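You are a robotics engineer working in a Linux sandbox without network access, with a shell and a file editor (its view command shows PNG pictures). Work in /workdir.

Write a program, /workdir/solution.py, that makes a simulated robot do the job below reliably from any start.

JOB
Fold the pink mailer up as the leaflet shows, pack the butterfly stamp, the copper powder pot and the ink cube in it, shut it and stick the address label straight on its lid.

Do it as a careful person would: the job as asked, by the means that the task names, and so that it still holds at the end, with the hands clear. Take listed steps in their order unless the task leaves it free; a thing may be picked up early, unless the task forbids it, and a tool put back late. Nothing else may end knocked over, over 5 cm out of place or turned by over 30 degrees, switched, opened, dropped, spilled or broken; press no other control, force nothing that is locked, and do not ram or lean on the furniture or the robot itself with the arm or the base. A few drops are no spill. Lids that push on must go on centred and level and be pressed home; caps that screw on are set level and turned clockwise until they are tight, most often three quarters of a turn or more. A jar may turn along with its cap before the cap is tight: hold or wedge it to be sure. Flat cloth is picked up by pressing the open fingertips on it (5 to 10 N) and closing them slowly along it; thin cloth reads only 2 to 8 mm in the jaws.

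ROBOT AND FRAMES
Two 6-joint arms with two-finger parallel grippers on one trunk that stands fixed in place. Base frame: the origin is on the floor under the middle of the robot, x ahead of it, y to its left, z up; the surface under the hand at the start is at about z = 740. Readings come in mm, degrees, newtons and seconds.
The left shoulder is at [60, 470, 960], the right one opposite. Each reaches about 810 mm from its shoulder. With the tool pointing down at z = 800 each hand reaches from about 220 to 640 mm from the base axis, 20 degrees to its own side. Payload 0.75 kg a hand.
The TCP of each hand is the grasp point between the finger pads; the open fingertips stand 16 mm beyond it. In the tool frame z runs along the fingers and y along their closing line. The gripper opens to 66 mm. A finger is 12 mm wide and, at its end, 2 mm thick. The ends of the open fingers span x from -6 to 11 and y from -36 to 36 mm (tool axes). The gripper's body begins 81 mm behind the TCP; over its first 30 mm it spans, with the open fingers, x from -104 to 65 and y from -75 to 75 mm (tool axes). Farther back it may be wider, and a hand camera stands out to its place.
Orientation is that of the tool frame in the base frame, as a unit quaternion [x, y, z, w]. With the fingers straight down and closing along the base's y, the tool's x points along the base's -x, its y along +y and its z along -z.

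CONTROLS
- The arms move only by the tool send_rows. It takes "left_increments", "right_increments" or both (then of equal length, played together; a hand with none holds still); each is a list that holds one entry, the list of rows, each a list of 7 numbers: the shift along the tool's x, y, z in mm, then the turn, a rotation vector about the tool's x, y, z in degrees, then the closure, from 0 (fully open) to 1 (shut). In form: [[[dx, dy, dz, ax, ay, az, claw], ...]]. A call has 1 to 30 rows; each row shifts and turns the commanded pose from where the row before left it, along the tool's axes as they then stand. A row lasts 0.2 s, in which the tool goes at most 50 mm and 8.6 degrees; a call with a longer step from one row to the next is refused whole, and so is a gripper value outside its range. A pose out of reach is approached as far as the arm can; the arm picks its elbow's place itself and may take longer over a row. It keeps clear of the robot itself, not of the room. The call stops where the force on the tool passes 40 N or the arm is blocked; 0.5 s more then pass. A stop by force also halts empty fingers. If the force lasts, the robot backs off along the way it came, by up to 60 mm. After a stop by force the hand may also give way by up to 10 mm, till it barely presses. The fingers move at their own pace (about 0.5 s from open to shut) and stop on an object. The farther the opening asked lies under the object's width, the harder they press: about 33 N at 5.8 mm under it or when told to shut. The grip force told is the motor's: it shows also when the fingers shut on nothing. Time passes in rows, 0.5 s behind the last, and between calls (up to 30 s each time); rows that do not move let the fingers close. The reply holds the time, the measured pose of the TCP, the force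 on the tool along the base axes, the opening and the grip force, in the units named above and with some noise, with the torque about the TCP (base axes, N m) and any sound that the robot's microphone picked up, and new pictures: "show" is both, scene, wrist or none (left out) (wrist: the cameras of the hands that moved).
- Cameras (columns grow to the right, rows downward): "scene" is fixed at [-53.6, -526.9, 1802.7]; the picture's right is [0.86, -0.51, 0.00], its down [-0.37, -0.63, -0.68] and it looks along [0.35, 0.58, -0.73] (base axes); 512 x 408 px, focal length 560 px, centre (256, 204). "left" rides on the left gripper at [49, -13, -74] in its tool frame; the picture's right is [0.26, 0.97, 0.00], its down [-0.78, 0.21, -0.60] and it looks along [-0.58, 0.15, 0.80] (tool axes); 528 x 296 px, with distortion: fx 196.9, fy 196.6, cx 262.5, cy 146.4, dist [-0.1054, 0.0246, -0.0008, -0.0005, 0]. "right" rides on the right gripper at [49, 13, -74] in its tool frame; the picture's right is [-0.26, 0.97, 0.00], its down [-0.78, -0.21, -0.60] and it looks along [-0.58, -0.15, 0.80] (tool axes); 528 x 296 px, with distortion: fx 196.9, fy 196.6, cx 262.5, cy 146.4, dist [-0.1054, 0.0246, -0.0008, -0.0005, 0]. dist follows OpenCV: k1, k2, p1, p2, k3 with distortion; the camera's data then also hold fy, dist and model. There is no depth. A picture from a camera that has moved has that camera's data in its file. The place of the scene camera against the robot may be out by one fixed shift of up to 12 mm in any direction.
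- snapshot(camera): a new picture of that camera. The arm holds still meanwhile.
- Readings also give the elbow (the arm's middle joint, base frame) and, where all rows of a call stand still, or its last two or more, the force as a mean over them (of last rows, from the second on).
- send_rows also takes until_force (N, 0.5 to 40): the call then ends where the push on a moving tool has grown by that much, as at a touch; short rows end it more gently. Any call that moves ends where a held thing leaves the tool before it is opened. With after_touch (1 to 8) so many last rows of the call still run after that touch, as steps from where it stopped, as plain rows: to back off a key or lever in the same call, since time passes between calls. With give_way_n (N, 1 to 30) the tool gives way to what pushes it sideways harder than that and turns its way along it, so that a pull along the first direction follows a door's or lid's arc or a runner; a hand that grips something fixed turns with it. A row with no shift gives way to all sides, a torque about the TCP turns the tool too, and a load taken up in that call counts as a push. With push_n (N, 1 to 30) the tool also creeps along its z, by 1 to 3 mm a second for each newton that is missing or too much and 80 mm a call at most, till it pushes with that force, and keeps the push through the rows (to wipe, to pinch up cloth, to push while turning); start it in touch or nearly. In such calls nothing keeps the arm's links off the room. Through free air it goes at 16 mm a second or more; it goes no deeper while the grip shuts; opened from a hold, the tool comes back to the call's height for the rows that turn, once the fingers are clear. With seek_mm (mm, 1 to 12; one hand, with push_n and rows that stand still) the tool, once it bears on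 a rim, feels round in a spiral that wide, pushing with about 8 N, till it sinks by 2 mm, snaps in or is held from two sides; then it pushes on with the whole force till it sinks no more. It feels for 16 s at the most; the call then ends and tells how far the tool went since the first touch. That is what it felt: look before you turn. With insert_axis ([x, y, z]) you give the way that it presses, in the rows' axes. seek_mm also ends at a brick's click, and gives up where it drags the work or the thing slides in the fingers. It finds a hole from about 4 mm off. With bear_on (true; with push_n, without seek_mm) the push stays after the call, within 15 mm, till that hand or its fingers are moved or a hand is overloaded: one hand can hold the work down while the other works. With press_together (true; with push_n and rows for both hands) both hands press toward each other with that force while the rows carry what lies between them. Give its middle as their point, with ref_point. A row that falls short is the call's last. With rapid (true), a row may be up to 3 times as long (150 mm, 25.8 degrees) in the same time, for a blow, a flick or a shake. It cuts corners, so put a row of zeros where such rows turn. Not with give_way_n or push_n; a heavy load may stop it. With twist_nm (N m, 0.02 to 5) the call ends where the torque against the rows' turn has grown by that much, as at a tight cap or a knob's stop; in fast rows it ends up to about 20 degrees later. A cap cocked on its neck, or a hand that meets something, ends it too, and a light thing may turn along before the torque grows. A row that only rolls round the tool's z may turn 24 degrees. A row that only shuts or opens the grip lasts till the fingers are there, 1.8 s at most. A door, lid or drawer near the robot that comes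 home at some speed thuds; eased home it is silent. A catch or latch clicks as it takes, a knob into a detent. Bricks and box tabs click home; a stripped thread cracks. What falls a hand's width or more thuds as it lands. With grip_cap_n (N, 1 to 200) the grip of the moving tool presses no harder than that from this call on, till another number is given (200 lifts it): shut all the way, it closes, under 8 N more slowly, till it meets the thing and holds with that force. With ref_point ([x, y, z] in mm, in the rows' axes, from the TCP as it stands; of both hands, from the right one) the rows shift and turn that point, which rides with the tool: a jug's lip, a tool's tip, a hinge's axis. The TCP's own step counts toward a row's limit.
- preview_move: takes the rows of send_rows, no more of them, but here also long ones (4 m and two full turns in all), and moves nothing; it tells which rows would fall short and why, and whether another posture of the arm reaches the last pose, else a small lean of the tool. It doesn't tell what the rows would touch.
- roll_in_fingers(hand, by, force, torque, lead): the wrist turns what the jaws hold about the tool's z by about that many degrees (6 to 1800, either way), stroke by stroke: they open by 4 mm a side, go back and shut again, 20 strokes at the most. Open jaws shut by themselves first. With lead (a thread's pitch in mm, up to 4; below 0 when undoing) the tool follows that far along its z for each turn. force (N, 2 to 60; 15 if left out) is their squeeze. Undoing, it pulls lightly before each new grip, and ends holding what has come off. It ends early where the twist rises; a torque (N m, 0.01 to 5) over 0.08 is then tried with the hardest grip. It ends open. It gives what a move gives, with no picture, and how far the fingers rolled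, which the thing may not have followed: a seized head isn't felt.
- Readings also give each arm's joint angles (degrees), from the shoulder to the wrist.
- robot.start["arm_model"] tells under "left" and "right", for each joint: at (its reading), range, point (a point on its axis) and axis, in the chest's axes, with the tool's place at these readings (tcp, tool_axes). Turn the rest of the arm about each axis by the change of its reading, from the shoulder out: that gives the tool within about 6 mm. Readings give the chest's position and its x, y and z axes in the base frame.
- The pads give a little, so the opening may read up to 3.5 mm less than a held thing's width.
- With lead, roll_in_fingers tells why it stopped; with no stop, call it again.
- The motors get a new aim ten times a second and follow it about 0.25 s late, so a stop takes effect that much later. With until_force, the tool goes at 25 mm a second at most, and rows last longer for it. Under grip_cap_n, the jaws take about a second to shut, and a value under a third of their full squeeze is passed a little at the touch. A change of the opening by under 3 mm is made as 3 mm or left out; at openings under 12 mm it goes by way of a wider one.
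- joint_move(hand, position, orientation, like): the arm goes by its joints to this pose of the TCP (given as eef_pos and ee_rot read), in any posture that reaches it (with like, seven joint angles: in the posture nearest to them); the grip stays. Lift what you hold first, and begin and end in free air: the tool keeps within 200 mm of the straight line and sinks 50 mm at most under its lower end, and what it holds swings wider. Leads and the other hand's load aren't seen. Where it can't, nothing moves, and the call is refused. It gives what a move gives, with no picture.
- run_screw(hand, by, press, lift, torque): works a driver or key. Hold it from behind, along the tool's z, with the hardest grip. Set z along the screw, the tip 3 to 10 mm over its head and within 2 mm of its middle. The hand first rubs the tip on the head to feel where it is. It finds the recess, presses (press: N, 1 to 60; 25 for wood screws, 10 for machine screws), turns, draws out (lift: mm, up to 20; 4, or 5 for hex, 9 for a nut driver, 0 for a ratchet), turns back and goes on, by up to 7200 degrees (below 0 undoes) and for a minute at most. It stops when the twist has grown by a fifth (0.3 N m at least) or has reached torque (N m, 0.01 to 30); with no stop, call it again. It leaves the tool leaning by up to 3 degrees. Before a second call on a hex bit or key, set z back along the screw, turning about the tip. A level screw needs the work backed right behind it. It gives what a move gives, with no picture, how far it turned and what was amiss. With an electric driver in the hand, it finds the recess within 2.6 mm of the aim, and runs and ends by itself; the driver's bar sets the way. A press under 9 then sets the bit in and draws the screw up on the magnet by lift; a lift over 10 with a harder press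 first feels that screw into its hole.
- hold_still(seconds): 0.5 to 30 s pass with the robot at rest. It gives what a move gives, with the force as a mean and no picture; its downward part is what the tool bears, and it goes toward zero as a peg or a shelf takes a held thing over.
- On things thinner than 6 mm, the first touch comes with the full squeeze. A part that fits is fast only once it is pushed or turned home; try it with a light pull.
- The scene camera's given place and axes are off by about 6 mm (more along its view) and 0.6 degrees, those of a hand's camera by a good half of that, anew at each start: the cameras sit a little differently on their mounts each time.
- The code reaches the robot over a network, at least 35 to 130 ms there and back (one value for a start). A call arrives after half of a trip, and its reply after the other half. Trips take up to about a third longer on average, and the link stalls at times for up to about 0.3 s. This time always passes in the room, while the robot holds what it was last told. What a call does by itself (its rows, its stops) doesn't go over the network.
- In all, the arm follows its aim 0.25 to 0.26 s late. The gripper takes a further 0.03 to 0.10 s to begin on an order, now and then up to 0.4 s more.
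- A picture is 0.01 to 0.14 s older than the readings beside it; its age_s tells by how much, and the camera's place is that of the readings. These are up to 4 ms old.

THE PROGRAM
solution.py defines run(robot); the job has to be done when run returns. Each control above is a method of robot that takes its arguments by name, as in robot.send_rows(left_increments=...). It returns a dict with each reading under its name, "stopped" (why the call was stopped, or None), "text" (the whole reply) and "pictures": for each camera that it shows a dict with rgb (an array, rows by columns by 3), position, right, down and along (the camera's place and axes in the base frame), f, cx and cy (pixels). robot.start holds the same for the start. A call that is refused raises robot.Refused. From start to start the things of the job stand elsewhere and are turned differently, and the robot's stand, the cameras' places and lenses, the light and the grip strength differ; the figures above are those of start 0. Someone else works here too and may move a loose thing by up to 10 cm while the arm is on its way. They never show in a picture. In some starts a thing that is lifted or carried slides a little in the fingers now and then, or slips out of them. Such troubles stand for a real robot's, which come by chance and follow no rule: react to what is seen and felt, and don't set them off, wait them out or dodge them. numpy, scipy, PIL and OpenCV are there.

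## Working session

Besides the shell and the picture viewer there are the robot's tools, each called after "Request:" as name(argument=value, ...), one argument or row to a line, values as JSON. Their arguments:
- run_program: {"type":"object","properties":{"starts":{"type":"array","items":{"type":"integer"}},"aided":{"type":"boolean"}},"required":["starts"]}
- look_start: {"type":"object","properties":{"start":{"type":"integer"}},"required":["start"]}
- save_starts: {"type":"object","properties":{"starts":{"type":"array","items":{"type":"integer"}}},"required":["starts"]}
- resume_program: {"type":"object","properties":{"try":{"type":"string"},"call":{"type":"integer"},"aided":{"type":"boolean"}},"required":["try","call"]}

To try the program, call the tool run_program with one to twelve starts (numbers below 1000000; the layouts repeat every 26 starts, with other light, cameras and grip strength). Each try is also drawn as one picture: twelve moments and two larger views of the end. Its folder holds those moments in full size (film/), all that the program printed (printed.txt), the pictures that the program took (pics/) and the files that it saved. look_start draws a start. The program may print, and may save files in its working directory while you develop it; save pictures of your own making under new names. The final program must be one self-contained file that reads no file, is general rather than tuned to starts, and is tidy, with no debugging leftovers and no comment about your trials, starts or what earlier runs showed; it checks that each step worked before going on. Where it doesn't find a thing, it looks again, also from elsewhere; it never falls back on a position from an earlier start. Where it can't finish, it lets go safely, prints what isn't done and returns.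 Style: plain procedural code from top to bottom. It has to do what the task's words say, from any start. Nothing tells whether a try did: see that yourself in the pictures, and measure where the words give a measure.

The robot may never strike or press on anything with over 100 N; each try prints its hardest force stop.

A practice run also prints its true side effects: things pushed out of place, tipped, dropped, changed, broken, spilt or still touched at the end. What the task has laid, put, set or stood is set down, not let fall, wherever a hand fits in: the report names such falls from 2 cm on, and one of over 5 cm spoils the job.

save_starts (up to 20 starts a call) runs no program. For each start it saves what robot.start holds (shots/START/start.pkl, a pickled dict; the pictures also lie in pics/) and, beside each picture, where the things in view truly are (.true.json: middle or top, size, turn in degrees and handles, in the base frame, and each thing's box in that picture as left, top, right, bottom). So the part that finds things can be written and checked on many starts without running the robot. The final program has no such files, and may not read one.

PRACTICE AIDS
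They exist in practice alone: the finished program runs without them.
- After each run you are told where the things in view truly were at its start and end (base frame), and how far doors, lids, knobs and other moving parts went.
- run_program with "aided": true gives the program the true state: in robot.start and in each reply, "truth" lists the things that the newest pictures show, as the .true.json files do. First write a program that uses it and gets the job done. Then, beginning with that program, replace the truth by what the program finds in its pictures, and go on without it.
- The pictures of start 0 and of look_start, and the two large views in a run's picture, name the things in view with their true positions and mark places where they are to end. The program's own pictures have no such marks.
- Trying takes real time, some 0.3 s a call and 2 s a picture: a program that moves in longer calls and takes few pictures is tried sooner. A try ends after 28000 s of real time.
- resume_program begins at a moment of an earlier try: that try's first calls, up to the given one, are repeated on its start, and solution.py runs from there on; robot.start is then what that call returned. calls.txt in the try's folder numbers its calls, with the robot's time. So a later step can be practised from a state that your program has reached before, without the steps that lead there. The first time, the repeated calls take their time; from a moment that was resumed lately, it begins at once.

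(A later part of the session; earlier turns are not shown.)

```bash
cd /workdir && sed -n 1,420p src/c_job.py
```

```text
# ---------------------------------------------------------------- poses about the mailer

def at(u, v, z=0.0):
    """A point given in the mailer's frame, with z counted from the table."""
    return np.r_[S['place'][:2], TABLE] + Rz(S['place'][2]) @ [u, v, z]


def lean(azimuth, tilt, roll=0.0):
    """Hand axes with the azimuth counted from the mailer's u."""
    return hand_axes(S['place'][2] + azimuth, tilt, roll)


def pitched(R, angle):
    """Hand axes turned about the mailer's u, the tips toward the lid."""
    return rotv(np.radians(angle) * heading(S['place'][2])) @ R


def sideways(h, tilt=30, pitch=0, roll=None):
    """Hand axes that lean in from the hand's own side, by default with the camera toward the robot."""
    return pitched(lean(90 + 90 * SIDE[h], tilt, 90 * SIDE[h] if roll is None else roll), pitch)


def facing(h, tilt=0):
    """Hand axes for work on a side, pitched so that the gripper's motor stays off the upright lid."""
    return sideways(h, tilt, np.interp(tilt, (15, 30), (30, 14)))


def side_arc(h, crease, v, angle, radius, ahead=0.0):
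    """Point on the arc of a flap that folds in from the hand's side."""
    return at(SIDE[h] * (crease + radius * cos(angle) - ahead), v, radius * sin(angle))


def front_arc(u, angle, radius, ahead=0.0):
    return at(u, -51.5 - radius * cos(angle) + ahead, radius * sin(angle))


def ear_key(h, wall, width=None, press=0):
    """A grip on the standing back ear when the back wall is at that angle."""
    offset, roll = (22, 0) if h == 'left' else (46, 180)
    p = at(SIDE[h] * 84.8, 51.5 + 25 * cos(wall) - 18 * sin(wall), 1.4 + 25 * sin(wall) + 18 * cos(wall))
    return key(p, lean(90, wall - offset, roll), width, press)


def under_key(v, z, tilt, width=66):
    """The right hand's lower finger under the front wall."""
    return key(at(22, v, z), lean(105, tilt, -90), width, finger=1)


def sweep_key(h, angle, z=16):
    """Shut fingertips on the circle of a front ear."""
    R = sideways(h, np.interp(angle, (20, 80), (8, 24)), np.interp(angle, (20, 90, 150), (22, 0, -12)))
    return key(at(SIDE[h] * (84.8 + 33 * cos(angle)), -51.5 + 33 * sin(angle), z), R, 0)


def side_key(h, u, z, tilt, width, finger=-1):
    """The leading (-1) or the trailing (1) finger of the hand that rolls a side wall over."""
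    return key(at(SIDE[h] * u, np.interp(z, (12, 28), (-6, -14)), z), facing(h, tilt + 0.3), width, finger=finger)


def wall_key(h, width=None, press=0):
    return key(at(SIDE[h] * 85, -14, 26), facing(h), width, press)


def wing_key(h, angle, radius=30):
    """Fingers that carry a wing of the upright lid round while the rear one stays behind the lid."""
    u, v = 76.8 + radius * cos(angle) + 5 * sin(angle), LID - radius * sin(angle)
    width = max(0, LID + 4 - v)
    return key(at(SIDE[h] * u, v + width / 2, 114), sideways(h, 50 if h == 'left' else 35, roll=180), width)


def tuck_key(angle, radius=36):
    """Shut fingertips on the back of the tuck flap of the upright lid."""
    p = at(0, LID - radius * sin(angle) + 3 * cos(angle), 154.6 + radius * cos(angle) + 4 * sin(angle))
    return key(p, sideways('right', 35, roll=180), 0)


def on_lid(lid, radius):
    """(v, z) of a point on the outside of the lid."""
    return np.array([52.4 - radius * sin(lid) + 1.4 * cos(lid), 54.5 + radius * cos(lid) + 1.4 * sin(lid)])


def on_tuck(lid, tuck, depth):
    a = lid + tuck
    return np.array([52.4 - 100.1 * sin(lid) - depth * sin(a) + 1.4 * cos(a), 54.5 + 100.1 * cos(lid) + depth * cos(a) + 1.4 * sin(a)])


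def lid_key(lid):
    return key(at(0, *on_lid(lid, 86)), sideways('right', np.interp(lid, (0, 60), (35, 15)), np.interp(lid, (0, 70), (0, 28)), 0), 0)


def vee_key(front, back, lead=(0, 0), press=0):
    """The right hand's two fingertips at two points (v, z) in the mailer's middle plane."""
    d = back - front
    v, z = (front + back) / 2 + lead
    return key(at(0, v, z + 1.5), sideways('right', 15, np.degrees(np.arctan2(d[1], d[0])), 0), np.linalg.norm(d), press)


def item_key(name, foot, azimuth, width=None):
    """A grip on a thing whose foot is at that point."""
    item = ITEMS[name]
    return key(foot + item['ahead'] * heading(azimuth) + item['grip'] * UP, hand_axes(azimuth, item['pitch']), width)


def packed_key(name, width=None):
    return item_key(name, at(*ITEMS[name]['goal'], CARD), S['place'][2] + 90, width)


def lay_key(angle, radius, width=0, back=0):
    """The right hand with the label's near end, its far end on the lid."""
    R = lean(90, np.interp(angle, (5, 52), (58, S['label tilt'])), -90)
    return key(at(LABEL_U, 49 - radius * cos(angle) - back, 55.5 + radius * sin(angle)), R, width, finger=1 if width else 0)


def drag_keys(middle, swing, reach, z=CARD, press=0):
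    """Both hands' tips on the flat blank, on either side of a point."""
    keys = {}
    for h, s in SIDE.items():
        p = np.r_[middle, TABLE + z] + reach * heading(swing - 90 * s)
        tilt = np.interp(np.linalg.norm((p - S[h]['point'][1])[:2]), (420, 700), (10, 36))
        keys[h] = key(p, hand_axes(65 * s, tilt, 90 * s), 0, press)
    return keys


# ---------------------------------------------------------------- room to work

def needs(stage):
    """The most demanding keys of a stage, and the angles at which the card then stands."""
    if stage in HANDS:
        h, o, s = stage, other(stage), SIDE[stage]
        return [(o, key(at(-s * 34, 42), sideways(o, 20), 0)), (h, key(at(s * 142, 74), sideways(h, 8), 66, finger=1)),
                (h, key(at(s * 51, 74), sideways(h, 25), 30, finger=1))], {}
    if stage == 'back':
        return [('left', ear_key('left', 0, 33)), ('right', key(at(55, -22), facing('right', 16), 0))], {}
    if stage == 'front':
        return [('left', ear_key('left', 82, 0)), ('left', ear_key('left', 18, 33)), ('right', under_key(-106, 10, 26)),
                ('right', under_key(-78, 8, 34)), ('right', key(at(14, -108, 20), sideways('right'), 0)),
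                ('left', key(at(-10, 33), sideways('left', 30, 9), 0))], {'back': 30}
    if stage in ('left ear', 'right ear'):
        h = stage.split()[0]
        return [(h, key(at(SIDE[h] * 108, -100, 16), sweep_key(h, 0)[1], 0)), (h, sweep_key(h, 90)), (h, sweep_key(h, 162)),
                (other(h), key(at(0, 0), sideways(other(h), 28), 0))], {'back': 35}
    if stage in ('left side', 'right side'):
        h = stage.split()[0]
        hold = [('right', ear_key('right', a, 33)) for a in (35, 95)] if h == 'left' else [('left', wall_key('left', 0))]
        work = [side_key(h, 208, 10, 30, 66, 1), side_key(h, 160, 60, 15, 14), wall_key(h, 0)]
        return hold + [(h, k) for k in work], {'back': 90, 'left outer': 90 * (h == 'right')}
    lid = [tuck_key(-35, 42), lid_key(-12), lid_key(80), lay_key(52, 74), lay_key(4, 72, 16, 24)]
    return ([('left', packed_key(name, 50)) for name in ITEMS] + [(h, wing_key(h, -40, 38)) for h in HANDS]
            + [('left', wall_key('left', 0))] + [('right', k) for k in lid]), {'back': 90, 'left outer': 90, 'right outer': 90}


def gap(P, names):
    """How far points stay from the things of those names."""
    least = np.full(P.shape[:-1], 99.0)
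    for name in names:
        top, yaw = S['seen'][name]
        for middle, half in FEEDER if name == LABEL else [(-ITEMS[name]['size'] * UP / 2, ITEMS[name]['size'] / 2)]:
            Q = np.abs((P - top) @ Rz(yaw) - middle) - half
            least = np.minimum(least, np.linalg.norm(np.maximum(Q, 0), axis=-1) + np.minimum(Q.max(-1), 0))
    return least


def balls_at(h, goal):
    p, R, width, _ = goal
    balls = hand_balls(h, width)
    return p + (balls[:, :3] - TIP) @ R.T, balls[:, 3]


def hand_room(h, goal, names, shifts=np.zeros((1, 3))):
    """For each shift of a key, the least that is left of the arm's reach, the wrist's bend and the gaps to stand and things."""
    P, r = balls_at(h, goal)
    P = P + shifts[:, None]
    x, y, z = (goal[0] - 216 * goal[1][:, 2] + shifts - S[h]['point'][1]).T
    level = np.hypot(x, y)
    span = np.hypot(level, z)
    slope = np.arctan2(z, level) - np.arccos(np.minimum((span ** 2 - 3450) / (600 * span), 1))
    forearm = np.c_[x / level * np.cos(slope), y / level * np.cos(slope), np.sin(slope)]
    bend = np.degrees(np.arccos(np.minimum(forearm @ goal[1][:, 2], 1)))
    stand = np.hypot(np.maximum(P[..., 0] - 180, 0), np.maximum(P[..., 2] - 833, 0)) - 5
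    return np.min([585 - span, bend - 1, (np.minimum(stand, gap(P, names)) - r).min(1)], axis=0)


def card_points(fold, place):
    frames = panel_frames(fold, place)
    return np.vstack([PANEL_EDGE[name][::6] @ R.T + t for name, (R, t) in frames.items()])


def best_shift(keys, card, names, middle, flat):
    """The shift that brings a point of the mailer to where keys and card have most room, and that room."""
    XY = np.mgrid[280:445:5.0, -100:205:5.0].reshape(2, -1).T
    shifts = np.vstack([np.zeros(3), np.c_[XY - middle[:2], np.zeros(len(XY))]])
    room = np.min([hand_room(h, k, names, shifts) for h, k in keys] + [gap(card + shifts[:, None], names).min(1)], axis=0)
    high = np.vstack([balls_at(h, k)[0] + np.outer(balls_at(h, k)[1], [1, 0, 0]) for h, k in keys] + [card] * flat)
    leaflet = S['far'] + 10 - (high[:, 0] - 0.6 * (high[:, 2] - TABLE)).max() - shifts[:, 0]
    support = middle[0] + shifts[:, 0] - min(S['near'] + 100, 365) + 10
    room = np.min([room, leaflet, support], axis=0)
    i = np.argmax(np.minimum(room, 14) - 0.04 * np.linalg.norm(shifts, axis=1) - 3 * shifts.any(1))
    return shifts[i], room[i]


def best_place(stage, names=None):
    """The shift of the mailer that suits a stage, and the room that it leaves."""
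    keys, fold = needs(stage)
    return best_shift(keys, card_points(fold, S['place']), S['seen'] if names is None else names, at(0, 0), not fold)


def make_room(h, stage):
    """Drag the mailer with the hand that holds it to the place for a stage."""
    shift = best_place(stage)[0]
    if shift.any():
        p, R = aimed(h)
        lag = give(h, 3 * shift / np.linalg.norm(shift))
        glide(h, [key(p + shift + lag, R, None, 8), key(p + shift, R, None, 8)], 4)
        S['place'][:2] += shift[:2]


# ---------------------------------------------------------------- looking and holding

def park(h):
    rise(h, 200)
    travel(h, key([300, -SIDE[h] * 400, 950], hand_axes(SIDE[h] * 20, 0), 66))


def release(h):
    """Let go of the card; a back wall that is held up by its ear is eased back first."""
    if S[h]['holds'] == 'ear' and S['fold']['back'] > 50 and S['fold']['left outer'] < 80:
        turn_ear(h, 42, 4)
    if S[h]['holds']:
        let_go(h)


def aside(h):
    """Take a hand to its place beside the mailer, from where its camera sees it."""
    release(h)
    goal = key(at(0, 0, 200) - [80, SIDE[h] * 150, 0], hand_axes(SIDE[h] * 50, 15), 66)
    if np.linalg.norm(aimed(h)[0] - goal[0]) > 40:
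        rise(h, 90)
        travel(h, goal)


def look(*creases):
    """Measure the mailer anew, the free hands standing aside; the creases named may have moved far."""
    for h in HANDS:
        if not S[h]['press']:
            aside(h)
    locate(creases)


def pin(h, u, v, R, stage=None, force=18):
    """Hold the base down with the shut fingertips, in place of the other hand, and drag it to the place for a stage."""
    if S[other(h)]['press']:
        aside(other(h))
    release(h)
    height = 12 + 1.5 * (60 - v) * sin(S['fold']['base'])
    first = max((pitched(R, -a) for a in range(0, 31, 5)), key=lambda Q: min(hand_room(h, key(at(u, v), Q, 0), [])[0], 1))
    descend(h, key(at(u, v, height), first, 0), height + 2 if S[h]['press'] else 110)
    glide(h, [key(at(u, v, CARD), first), key(at(u, v, CARD), first, 0, 8)], 3)
    S['fold']['base'] = 0
    if stage:
        make_room(h, stage)
    glide(h, [key(aimed(h)[0], R, 0, 8), key(aimed(h)[0], R, 0, force)], 3, 3)


def pinch(h, part, goal, press, height=110):
    """Take a part of the card between the fingers and bear down on it."""
    descend(h, goal, height)
    grip(h, 0)
    S[h]['holds'] = part
    if S[h]['width'] < 0.8:
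        raise Failed('the %s is not between the %s fingers' % (part, h))
    glide(h, [key(*goal[:2], 0, press)], 3)


def turn_ear(h, wall, press, pull=0.0):
    """Swing the back wall to an angle with the table by the ear that the hand holds, pulling toward the front."""
    lead = give(h, pull * heading(S['place'][2] - 90))
    keys = [ear_key(h, a, 0, press) for a in np.linspace(S['fold']['back'] - S['fold']['base'], wall, 6)[1:]]
    glide(h, [(k[0] + lead,) + k[1:] for k in keys], 4, 4)
    S['fold'].update(back=wall, base=0)


def back_off(h):
    """Open a hand, draw it out along its fingers and lift it."""
    try:
        if S[h]['holds']:
            release(h)
        elif aimed(h)[0][2] < TABLE + 180:
            let_go(h, min(66, S[h]['width'] + 24), 40)
        rise(h, 130)
    except Failed as trouble:
        print('The %s hand did not get clear: %s' % (h, trouble))


def recover():
    """After a trouble: the hand that holds the mailer bears down anew, the other gets clear, and both look."""
    for h in sorted(HANDS, key=lambda h: not S[h]['press']):
        if S[h]['press']:
            glide(h, [key(*aimed(h), None, S[h]['press'])])
        else:
            back_off(h)
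    if 'far' in S:
        look(*PANELS)


def attempt(what, act, *args, tries=3):
    """Repeat a step until it reports that it has worked."""
    for _ in range(tries):
        try:
            if act(*args):
                return
        except Failed as trouble:
            print('Trouble while trying to %s: %s' % (what, trouble))
            recover()
    raise Failed('could not ' + what)


# ---------------------------------------------------------------- getting ready

def survey():
    """Find the blank and the other things, and calibrate both arms on pictures of the blank from many sides."""
    for h in HANDS:
        park(h)
    if not overview():
        return False
    pics, middle = [], at(0, 60)
    for h in HANDS:
        d = middle - S[h]['point'][1]
        azimuth = np.degrees(np.arctan2(d[1], d[0]))
        for back, height, swing, tilt, roll in ((120, 130, -10, 20, 45), (60, 150, 0, 15, 0), (110, 100, 15, 35, -60),
                                                (40, 120, 0, 30, -130), (20, 130, -5, 35, 60), (60, 130, 0, 25, 110)):
            for k in range(30):
                goal = key(middle - (back + 4 * k) * heading(azimuth) + height * UP,
                           hand_axes(azimuth + SIDE[h] * swing, tilt + k, SIDE[h] * roll), 66)
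                if np.linalg.norm(goal[0] - 216 * goal[1][:, 2] - S[h]['point'][1]) < 560:
                    break
            travel(h, goal)
            pics.append(view(h))
        park(h)
    if not calibrate(pics):
        return False
    x = card_points({}, S['place'])[:, 0]
    S.update(near=x.min(), far=max(x.max(), 560))
    return all(search(name) for name in list(ITEMS) + [LABEL])


def grasps(name, top, yaw):
    """Azimuths from which the left hand can take a thing at that place, the best first, with the room that each leaves."""
    d = top - S['left']['point'][1]
    outward = np.degrees(np.arctan2(d[1], d[0]))
    azimuths = outward + np.arange(-90, 91, 15) if name == POT else yaw + np.arange(4) * 90
    rest = [n for n in S['seen'] if n != name]
    options = [(a, hand_room('left', item_key(name, np.r_[top[:2], TABLE], a, 66), rest)[0]) for a in azimuths]
    return sorted(options, key=lambda o: 0.1 * abs(wrap(o[0] - outward)) - min(o[1], 10) + 50 * (abs(wrap(o[0] - outward)) > 100))


def pick_up(name):
    """Take a thing from the table with the left hand and tell from which azimuth."""
    h = 'left'
    for _ in range(4):
        top, yaw = S['seen'][name]
        azimuth = grasps(name, top, yaw)[0][0]
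        descend(h, over(item_key(name, np.r_[top[:2], TABLE], azimuth, 66), 62), 100)
        if not spot(name, h):
            if not search(name):
                break
        elif np.linalg.norm(S['seen'][name][0] - top) < 12:
            top, seen_yaw = S['seen'][name]
            azimuth += 0 if name == POT else (seen_yaw - azimuth + 45) % 90 - 45
            goal = item_key(name, np.r_[top[:2], TABLE], azimuth, 66)
            settle(h, over(goal, 45))
            settle(h, goal)
            grip(h, 0, grip_cap_n=20)
            if not 28 < S[h]['width'] < 54:
                raise Failed('the %s is not in the fingers' % name)
            S['carrying'] = True
            return azimuth
    raise Failed('the %s is not to be found' % name)


def set_down(goal):
    """Lower the thing in the left hand until it stands, let go and lift the hand."""
    h = 'left'
    p, R = goal[:2]
    if S[h]['width'] < 28:
        raise Failed('the thing has slipped out of the fingers')
    settle(h, key(p + 10 * UP, R))
    glide(h, [key(p, R), key(p, R, None, 2)], 3)
    S['carrying'] = False
    grip(h, S[h]['width'] + 9, grip_cap_n=200)
    rise(h, 75)


def working_area():
    """Balls (centres, radii) that the hands and the card will fill while the mailer is folded."""
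    start = S['place'].copy()
    S['place'] = np.r_[at(0, 50)[:2] - [50, 0], -90]
    P, r = [card_points({}, start)], []
    for stage in STAGES:
        shift, room = best_place(stage)
        bare, most = best_place(stage, [LABEL])
        S['place'][:2] += (shift if room > min(most, 9) - 3 else bare)[:2]
        keys, fold = needs(stage)
        P.append(card_points(fold, S['place']))
        r += [balls_at(h, k) for h, k in keys]
    S['place'] = start
    P = np.vstack(P)
    return np.vstack([P] + [b[0] for b in r]), np.concatenate([np.zeros(len(P))] + [b[1] for b in r])


def clear_space():
    """Move the things that lie in the way of the folding farther off."""
    P, r = working_area()
    for name, item in ITEMS.items():
        if (gap(P, [name]) - r).min() > 6:
            continue
        tops = np.array([S['seen'][n][0] for n in ITEMS])
        spots = np.mgrid[S['near'] + 75:S['far'] + 30:10, 100:tops[:, 1].max() + 25:10].reshape(2, -1).T
        rest = tops[[n != name for n in ITEMS], :2]
        low = P[:, 2] - r < TABLE + 45
        room = np.minimum((np.linalg.norm(spots[:, None] - P[low, :2], axis=2) - r[low]).min(1) - 32,
```

```bash
cd /workdir && sed -n 421,1000p src/c_job.py
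```

```text
                          np.linalg.norm(spots[:, None] - rest, axis=2).min(1) - 65)
        foot = np.r_[spots[np.argmax(np.minimum(room, 25) - 0.02 * np.linalg.norm(spots - S['seen'][name][0][:2], axis=1))], TABLE]
        turned = S['seen'][name][1] - pick_up(name)
        azimuth = max(np.arange(-90, 31, 15), key=lambda a: min(15, hand_room('left', item_key(name, foot, a, 56), set(S['seen']) - {name})[0])
                      - 0.05 * abs(a + 25))
        goal = item_key(name, foot, azimuth)
        descend('left', over(goal, 70), 70)
        set_down(goal)
        S['seen'][name] = foot + item['size'] * UP, azimuth + turned
        if not spot(name, 'left'):
            return False
    return True


def turn_blank():
    """Slide the flat blank round under both hands' fingertips until its lid points away from the robot."""
    look()
    yaw = S['place'][2]
    whole = wrap(-90 - yaw)
    if abs(whole) < 5 and np.linalg.norm(best_place('left')[0]) < 30:
        return True
    turn, first, v, reach = whole, -whole, 0, 118  # the fingers stand on the two sides
    if abs(whole) > 40 or min(hand_room(h, k, S['seen'])[0] for h, k in drag_keys(at(0, 0)[:2], first, reach).items()) < 3:
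        turn = np.clip(2 * whole, -60, 60)  # or close together in the middle, where they slip by half
        first, v, reach = -turn / 2, 50, 72
    middle = at(0, v)[:2]

    def turned(angle):
        return np.r_[middle - v * heading(yaw + angle + 90)[:2], yaw + angle]

    card = np.vstack([card_points({}, turned(a)) for a in np.linspace(0, turn, 2 + int(abs(turn) / 15))])
    keys = [item for a in (first, first + turn) for item in drag_keys(middle, a, reach).items()]
    free = best_shift(keys, card, S['seen'], middle, True)[0][:2]
    S['place'] = turned(turn) + np.r_[free, 0]
    final = np.zeros(2) if v else best_place('left')[0][:2]
    way = [(middle, first), (middle + free, first), (middle + free, first + 1.1 * turn + 2 * np.sign(turn)),
           (middle + free + final, first + turn)]
    for h, k in drag_keys(middle, first, reach, 12).items():
        descend(h, k)
    rows = [drag_keys(middle, first, reach, z, press) for z, press in ((9, 0), (6, 0), (CARD, 0), (CARD, 4), (CARD, 7), (CARD, 10))]
    for (p0, a0), (p1, a1) in zip(way, way[1:]):
        n = int(max(np.linalg.norm(p1 - p0) / 5, abs(a1 - a0) / 2.5)) + 1
        rows += [drag_keys(p0 + f * (p1 - p0), a0 + f * (a1 - a0), reach, CARD, 10) for f in np.arange(1, n + 1) / n]
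    rows += [drag_keys(*way[-1], reach, z, press) for z, press in ((CARD, 5), (CARD, 0), (10, 0), (25, 0))]
    play({h: solve(h, [row[h] for row in rows]) for h in HANDS})
    S['place'] = turned(turn / 2 if v else turn) + np.r_[free + final, 0]
    return False


# ---------------------------------------------------------------- folding the tray

def fold_back_ear(h):
    """Lift a back ear by the friction of a finger on its edge and fold it flat over, so that it springs back to upright."""
    o, name = other(h), h + ' back ear'

    def ear(angle, radius, lead=0, tilt=8, width=66):
        return key(side_arc(h, 84.8, 74, angle, radius) + lead, sideways(h, tilt), width, finger=1)

    pin(o, -SIDE[h] * 34, 42, sideways(o, 20), h)
    look()
    inward = heading(S['place'][2] + 90 + 90 * SIDE[h])
    descend(h, ear(0, 54.4, 8 * UP))
    if S['fold'][name] < 18:
        lead = give(h, 9 * inward) * [1, 1, 0.6]
        glide(h, [ear(0, 54.4, -2.5 * UP), ear(0, 48.4, -2 * UP), ear(0, 48.4, lead - 2 * UP)], 2)
        glide(h, [ear(a, 48.4, lead - 2 * UP) for a in range(5, 56, 5)], 3)
        glide(h, [ear(50, 62.4), ear(25, 60.4), ear(8, 56.4)])
    glide(h, [ear(a, 48.4, 4 * inward - min(14, 48.4 * sin(a) - 6) * UP, 8, 66 - 36 * (a - 25) / 65) for a in np.linspace(25, 90, 9)]
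          + [ear(a, 34, 2 * UP, 8 + 17 * (a - 90) / 90, 30) for a in np.linspace(105, 180, 8)], 6)
    glide(h, [ear(a, 34 + (180 - a) / 4, 0, 25, 30) for a in np.linspace(165, 90, 6)], 8)
    S['fold'][name] = 91
    look(name)
    return S['fold'][name] > 78


def fold_back_wall():
    """Break the back wall's crease by its standing ear: partly where the flat blank has room, then fully."""
    h, o = 'left', 'right'
    stage, angle, R = ('back', 64, sideways(o, 28, 6)) if S['fold']['back'] < 19 else ('front', 87, facing(o, 16))
    pin(o, 55, -22, R, stage)
    look('back')
    pinch(h, 'ear', ear_key(h, S['fold']['back'], 33), 1)
    turn_ear(h, angle, 2, 5)
    probe('stroke')
    turn_ear(h, angle / 2 - 2, 1)
    aside(h)
    S['fold']['back'] = angle / 2 - 5
    look('back')
    return S['fold']['back'] > 33


def start_front_wall():
    """Rock the base up by the back wall, get a finger under the front wall and give that its first fold."""
    h = 'right'
    aside('left')
    look('base', 'back')
    rest = S['fold']['back']
    pinch('left', 'ear', ear_key('left', rest - S['fold']['base'], 33), 4)
    aside(h)
    turn_ear('left', rest - 18, 4)
    S['fold'].update(back=rest, base=18)
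    look('base', 'back')
    descend(h, under_key(-112, 45, 20, 56))
    glide(h, [under_key(-106, 10, 26), under_key(-78, 8, 34)], 8)
    let_go('left')
    pin('left', -10, 0, sideways('left', 33), force=20)
    keys = [key(front_arc(22, a, min(42, 28 + a / 5)) + 2 * UP, lean(105 + a / 4, 38 - a / 8, -90), 66 - a / 3, finger=1)
            for a in np.linspace(30, 102, 6)]
    glide(h, keys, 6)
    glide(h, [key(front_arc(22, a, r), keys[-1][1], 40, finger=1) for a, r in ((60, 46), (42, 56), (42, 70))], 8)
    S['fold']['front'] = 42
    look('front', 'back')
    return S['fold']['front'] > 28


def fold_front_wall():
    """Fold the front wall flat onto the base, so that it springs back to upright."""
    h = 'right'
    R = sideways(h)
    pin('left', -10, 33, sideways('left', 30, 9), 'front', 20)
    look()
    descend(h, key(at(14, -108, 20), R, 0))
    glide(h, [key(front_arc(14, a, 54, -7) - 14 * UP, R) for a in (42, 55, 70, 85)]
          + [key(front_arc(14, a, 44, -4) + 2 * UP, R) for a in np.linspace(100, 180, 7)])
    glide(h, [key(aimed(h)[0], R, 0, 8)], 3)
    glide(h, [key(front_arc(14, a, 44 + (180 - a) / 4), R) for a in np.linspace(165, 90, 6)], 8)
    S['fold'].update({'front': 87, 'left front ear': -30, 'right front ear': -30})
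    look('front', 'left front ear', 'right front ear')
    return S['fold']['front'] > 76


def fold_front_ear(h):
    """Sweep a front ear round against the wall, which the other hand keeps leaning out a little."""
    s, o, name = SIDE[h], other(h), h + ' front ear'
    pin(o, 0, -29, sideways(o, 28), h + ' ear')
    glide(o, [key(aimed(o)[0], sideways(o, 28, 5), 0, S[o]['press'])], 3, 3)
    look('front')
    R = sweep_key(h, 0)[1]
    descend(h, key(at(s * 108, -106, 70), R, 0), 100)
    glide(h, [key(at(s * 108, -96, 16), R)], 15, free=True)
    glide(h, [sweep_key(h, a) for a in np.r_[-40:36:15, 50:163:16]])
    glide(h, [sweep_key(h, 135, 20), sweep_key(h, 110, 45), sweep_key(h, 90, 80)], 8)
    S['fold'][name] = 85
    look(name, 'front')
    return S['fold'][name] > 72


def right_front_wall():
    """Nudge the front wall upright."""
    h = 'left'
    R = sideways(h, 24, 15)
    pin('right', 5, 5, sideways('right', 28))
    look()
    descend(h, key(at(-45, -80, 44), R, 0))
    glide(h, [key(at(-45, -54, 44), R)], 3)
    glide(h, [key(at(-45, -72, 48), R), key(at(-50, -72, 100), R)], 10)
    S['fold']['front'] = 88
    look('front')
    return S['fold']['front'] > 82


def hold_for(h):
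    """Have the other hand hold the mailer while this one works on its side: by the back ear, or by the finished side."""
    o = other(h)
    if h == 'right' and not S[o]['holds']:
        pinch(o, 'wall', wall_key(o, 24), 8, 75)
        make_room(o, 'right side')
    if h == 'left' and not S[o]['holds']:
        pin(o, 5, 5, sideways(o, 28), 'left side')
        aside(o)
        look('back')
        pinch(o, 'ear', ear_key(o, S['fold']['back'], 33), 6)
    set_back_wall(h, 82)
    look()


def set_back_wall(h, angle):
    """Until the left side locks it, the back wall leans back for that side to pass the lid, then stands square."""
    if h == 'left' and S['fold']['left outer'] < 80:
        turn_ear('right', angle, 11)


def heel(h, angle):
    """Tip the mailer about its lower edge on the side of the hand that holds it."""
    (p, R), edge = aimed(h), at(SIDE[h] * 88, 0)
    Q = rotv(np.radians(SIDE[h] * angle) * heading(S['place'][2] + 90))
    glide(h, [key(edge + Q @ (p - edge), Q @ R, None, S[h]['press'])], 3, 2)


def crease_side(h):
    """Get a finger under a side, stand its outer wall against the ears and break the crease on top of it."""
    creases = [h + ' outer', h + ' top', h + ' inner']

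    def about_foot(angle, radius):
        return side_key(h, 88.2 + radius * cos(angle), 1.4 + radius * sin(angle), np.interp(angle, (45, 88), (30, 15)), 66, 1)

    def about_top(angle, radius, lead=0):
        u, z = 88.2 - radius * sin(angle) - lead * cos(angle), 54.4 + radius * cos(angle) - lead * sin(angle)
        return side_key(h, u, z, 15, np.interp(angle, (40, 70, 95), (66, 42, 10)), 1)

    hold_for(h)
    S['clicked'] = False
    heel(other(h), 6.5)
    descend(h, side_key(h, 208, 10, 30, 66, 1))
    glide(h, [side_key(h, 187, 10, 30, 66, 1)])
    probe('heeled')
    heel(other(h), -6.5)
    glide(h, [about_foot(a, r) for a, r in ((15, 98), (30, 96), (45, 94), (60, 90), (75, 84), (88, 79))])
    probe('up')
    glide(h, [about_top(a, r, 9) for a, r in ((10, 25), (40, 27), (70, 31))], 4)
    probe('70')
    set_back_wall(h, 95)
    glide(h, [about_top(a, r, 6) for a, r in ((95, 35), (118, 40))], 4)
    probe('118')
    glide(h, [about_top(90, 40), about_top(55, 42)] + [side_key(h, u, z, 15, 50, 1) for u, z in ((90, 92), (135, 90), (150, 120))], 8)
    S['fold'].update(zip(creases, (40, 48, 8)))
    look(*creases)
    return S['fold'][creases[1]] + S['fold'][creases[2]] > 35


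def roll_side(h):
    """Stand an outer wall up, curl its inner wall over the ears and press the tab into its slot."""
    o, creases = other(h), [h + ' outer', h + ' top', h + ' inner']
    hold_for(h)
    outer, top, inner = [S['fold'][name] for name in creases]
    if top + inner < 80:
        descend(h, side_key(h, 160, 60, 15, 14), 130)
        glide(h, [side_key(h, 88.2 + 76 * cos(a), 1.4 + 76 * sin(a), 15, 14 + (a - 45) / 4) for a in np.linspace(55, 108, 6)]
              + [side_key(h, 57, 60, 15, 37)])
    else:  # the side is hooked over already: the trailing finger stands it up
        keys = [side_key(h, 90 + 54 * cos(a) - 9 * sin(tilt) + gap, 54 * sin(a) - 8 * cos(tilt), tilt, 66, 1)
                for a, tilt, gap in zip(np.linspace(outer, 90, 4), (10, 18, 26, 34), (8, 0, 0, -2))]
        descend(h, keys[0], 120)
        glide(h, keys[1:] + [side_key(h, 46, 62, 20, 50)], 4)
    probe('over')
    set_back_wall(h, 95)
    glide(h, [side_key(h, 51, 45, 15, 42), side_key(h, 52, 27, 7, 39), side_key(h, 57, 14, 0, 34), side_key(h, 61, 11, 0, 30)], 3)
    probe('curl')
    for rock in (5, 9):  # leaning the hand lifts the inner wall, so that its tab can slide over the base
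        z = where(h, fingertip(aimed(h)[1], S[h]['width'], -1))[0][2] - TABLE
        glide(h, [side_key(h, u, z + tilt / 4, tilt, width) for u, tilt, width in ((62, 0, 29), (71, 0.8 * rock, 17), (78, rock, 6), (80, 0, 0))], 2, 2)
        grip(h, 0)
        probe('pinch')
        if S[h]['width'] < 12:
            break
    grip(h, 0, grip_cap_n=10)
    p, R = where(h)
    for press in (10, 18):
        glide(h, [key(p, R, 0, press)], 3)
    probe('pushed')
    glide(h, [key(where(h)[0], R, 0)], 3)
    grip(h, 33, grip_cap_n=200)
    rise(h, 75)
    probe('free')
    p, R = at(SIDE[h] * 83.5, -16, 57), facing(h)
    settle(h, key(p + 12 * UP, R, 0))
    for press in (13, 22):
        glide(h, [key(p, R, 0, press)], 3)
    rise(h, 75)
    S['fold'].update(dict.fromkeys(creases, 90))
    if h == 'left' and S['clicked']:
        let_go(o, 22, 12)
    look(*creases)
    return S['clicked']


# ---------------------------------------------------------------- packing and shutting

def place_tray():
    """Slide the tray to where it is packed, shut and labelled."""
    h = 'left'
    if not S[h]['holds']:
        pinch(h, 'wall', wall_key(h, 24), 8, 75)
    make_room(h, 'tray')
    let_go(h)
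    look()
    return np.linalg.norm(best_place('tray')[0]) < 15


def pack(name):
    h = 'left'
    gate = key(at(-200, -35, 100), packed_key(name)[1])
    if packed(name):
        return True
    descend(h, gate)
    pick_up(name)
    descend(h, gate, 100)
    locate(())
    goal = packed_key(name)
    glide(h, [key(at(ITEMS[name]['goal'][0], -25, 85), goal[1])], 15, 7, True)
    settle(h, over(goal, 72))
    set_down(goal)
    S['seen'][name] = at(*ITEMS[name]['goal'], CARD + ITEMS[name]['size'][2]), S['place'][2]
    glide(h, [key(at(ITEMS[name]['goal'][0], -20, 90), goal[1], 66)], 15, 7, True)
    found = spot(name, h)
    glide(h, [gate], 20, 7, True)
    return (found or search(name)) and packed(name)


def packed(name):
    u, v, z = (S['seen'][name][0] - at(0, 0)) @ Rz(S['place'][2])
    return abs(u) < 55 and abs(v) < 32 and z < 50


def fold_wing(h):
    descend(h, wing_key(h, -40, 38), 170)
    glide(h, [wing_key(h, a) for a in np.r_[-15:166:15, 175]])
    grip(h, 0)


def leave_wing(h):
    glide(h, [wing_key(h, a, r) for a, r in ((175, 30), (150, 30), (120, 30), (90, 30), (55, 36), (40, 60))], 8)
    rise(h, 170)
    S['fold'][h + ' wing'] = 100


def fold_lid_flaps():
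    """Fold both wings and the tuck flap of the upright lid, one hand always holding the lid."""
    h = 'right'
    look()
    pinch(h, 'lid', key(at(10, LID, 134), sideways(h, 35, roll=180), 40), 6, 225)
    fold_wing('left')
    glide('left', [key(*aimed('left'), 0, 6)], 3)
    let_go(h, 30, 110)
    fold_wing(h)
    leave_wing(h)
    descend(h, tuck_key(-35, 42), 225)
    glide(h, [tuck_key(a) for a in (-15, 0, 15, 30, 45, 60, 75, 90, 105, 118, 130)])
    glide(h, [tuck_key(a, r) for a, r in ((100, 36), (70, 38), (40, 42), (20, 70))], 8)
    S['fold']['tuck'] = 55
    leave_wing('left')
    look('left wing', 'right wing', 'tuck', 'lid')
    return min(S['fold']['left wing'], S['fold']['right wing']) > 86 and S['fold']['tuck'] > 35


def shut_lid():
    """Break the lid's crease, then bring the lid down with one finger on it and one holding the tuck flap in."""
    h, o = 'right', 'left'
    span = np.array([cos(28), sin(28)])

    def on_flap(lid, tuck, lead):
        return vee_key(on_tuck(lid, tuck, 33), on_tuck(lid, tuck, 33) + 40 * span, lead)

    def on_both(lid, tuck, depth, lead):
        return vee_key(on_tuck(lid, tuck, depth), on_lid(lid, 76), lead)

    def on_top(lid, radius, lead=(0, 0), press=0):
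        return vee_key(on_lid(lid, radius) - 60 * span, on_lid(lid, radius), lead, press)

    R = sideways(o, 35)
    descend(o, key(at(-86, 5, 68), R, 0), 130)
    glide(o, [key(at(-86, 5, 56), R), key(at(-86, 5, 56), R, 0, 20)], 3)
    look()
    clear = vee_key(np.array([-20, 146]), np.array([-20, 146]) + 10 * span)
    if S['fold']['lid'] < 30:
        descend(h, lid_key(-12), 220)
        glide(h, [lid_key(a) for a in range(0, 81, 10)], 7)
        glide(h, [lid_key(a) for a in (65, 50, 36)] + [clear], 8)
    else:
        descend(h, clear, 200)
    glide(h, [on_flap(38, 50, (0, 0))], 8)
    glide(h, [on_flap(48, 55, (0, -2)), on_flap(55, 64, (1, -3)), on_flap(56, 80, (4, -3)), on_both(55, 98, 32, (7, -2)),
              on_both(55, 109, 31, (9, -2)), on_both(65, 108, 30, (9, -3)), on_both(76, 106, 25, (9, -4))], 4)
    glide(h, [on_top(78, 80, (0, -4))], 2)
    glide(h, [on_top(90, 82, (0, -2)), on_top(90, 82, press=12)], 3)
    rise(h, 130)
    rise(o, 130)
    S['fold'].update(lid=90, tuck=90)
    look('lid', 'tuck')
    return S['fold']['lid'] > 85 and S['fold']['tuck'] > 80


# ---------------------------------------------------------------- the label

def label_key(y, z, width, tilt=None):
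    """The right hand's lower fingertip at a place along the label in the feeder."""
    middle, yaw = S['seen'][LABEL]
    return key(middle + y * heading(yaw + 90) + z * UP, hand_axes(yaw + 90, tilt or S['label tilt'], -90), width, finger=1)


def take_label():
    """Pinch the end of the label that stands out of the feeder and peel it off."""
    h = 'right'
    room = {tilt: min(8, hand_room(h, label_key(-62, -12, 40, tilt), [])[0]) - 0.2 * abs(tilt - 45) for tilt in range(36, 55, 3)}
    S['label tilt'] = max(room, key=room.get)
    descend(h, label_key(-66, 45, 40), 170)
    if not spot(LABEL, h) and not search(LABEL):
        return False
    descend(h, label_key(-62, -12, 40), 100)
    glide(h, [label_key(-36, -12, 40)], 4)
    glide(h, [label_key(-33, -6, 25), label_key(-32, 0, 8)], 2)
    grip(h, 0)
    glide(h, [label_key(-30, 20, 0), label_key(-35, 45, 0), label_key(-60, 80, 0)], 3)
    return True


def stick_label():
    """Set the label's far end on the lid, lay it down toward the front and press it on all over."""
    h, o = 'right', 'left'
    R = sideways(o, 30)
    look()
    if not take_label():
        return False
    descend(h, over(lay_key(52, 74), 130), 150)
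    settle(h, over(lay_key(52, 74), 122))
    glide(h, [lay_key(a, r) for a, r in ((52, 74), (48, 73.8), (40, 73.5), (30, 73), (20, 72.5), (12, 72), (6, 72))], 3)
    descend(o, key(at(LABEL_U, 35, 70), R, 0))
    glide(o, [key(at(LABEL_U, 35, 56), R), key(at(LABEL_U, 35, 56), R, 0, 4)], 3)
    glide(h, [lay_key(6, 72, 16), lay_key(4, 72, 16, 12), lay_key(6, 72, 16, 24)], 2)
    aside(h)
    for u, v in [(u, v) for v in (30, 0, -30) for u in (0, -22, 22)]:
        p = at(LABEL_U + u, v, 56)
        glide(o, [key(aimed(o)[0], R), key(aimed(o)[0] + 10 * UP, R), key(p + 10 * UP, R), key(p, R), key(p, R, 0, 5)], 4)
    rise(o)
    look()
    S['seen'][LABEL] = at(LABEL_U, 0, 56), S['place'][2]
    return spot(LABEL, h) or spot(LABEL, o)


# ---------------------------------------------------------------- the job

def steps():
    """What has to be done, in order: its name, how often to try, the function and its arguments."""
    todo = [('find the things', 3, survey), ('clear a space for folding', 3, clear_space), ('turn the blank', 10, turn_blank)]
    todo += [('fold the %s back ear' % h, 3, fold_back_ear, h) for h in HANDS]
    todo += [('fold the back wall', 4, fold_back_wall), ('lift the front wall', 3, start_front_wall), ('fold the front wall', 3, fold_front_wall)]
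    todo += [('fold the %s front ear' % h, 3, fold_front_ear, h) for h in HANDS[::-1]]
    todo += [('set the front wall upright', 3, right_front_wall)]
    for h in HANDS:
        todo += [('crease the %s side' % h, 3, crease_side, h), ('roll the %s side over' % h, 4, roll_side, h)]
    todo += [('place the tray', 3, place_tray)] + [('pack the ' + name, 4, pack, name) for name in ITEMS]
    return todo + [('fold the flaps of the lid', 3, fold_lid_flaps), ('shut the lid', 3, shut_lid), ('stick the label on', 1, stick_label)]


def run(robot):
    setup(robot)
    todo = steps()
    try:
        while todo:
            what, tries, act, *args = todo[0]
            attempt(what, act, *args, tries=tries)
            todo.pop(0)
    except (Failed, robot.Refused) as trouble:
        print('Stopped: %s. Not done: %s.' % (trouble, '; '.join(step[0] for step in todo)))
        for h in sorted(HANDS, key=lambda h: S[h]['press']):
            back_off(h)
```

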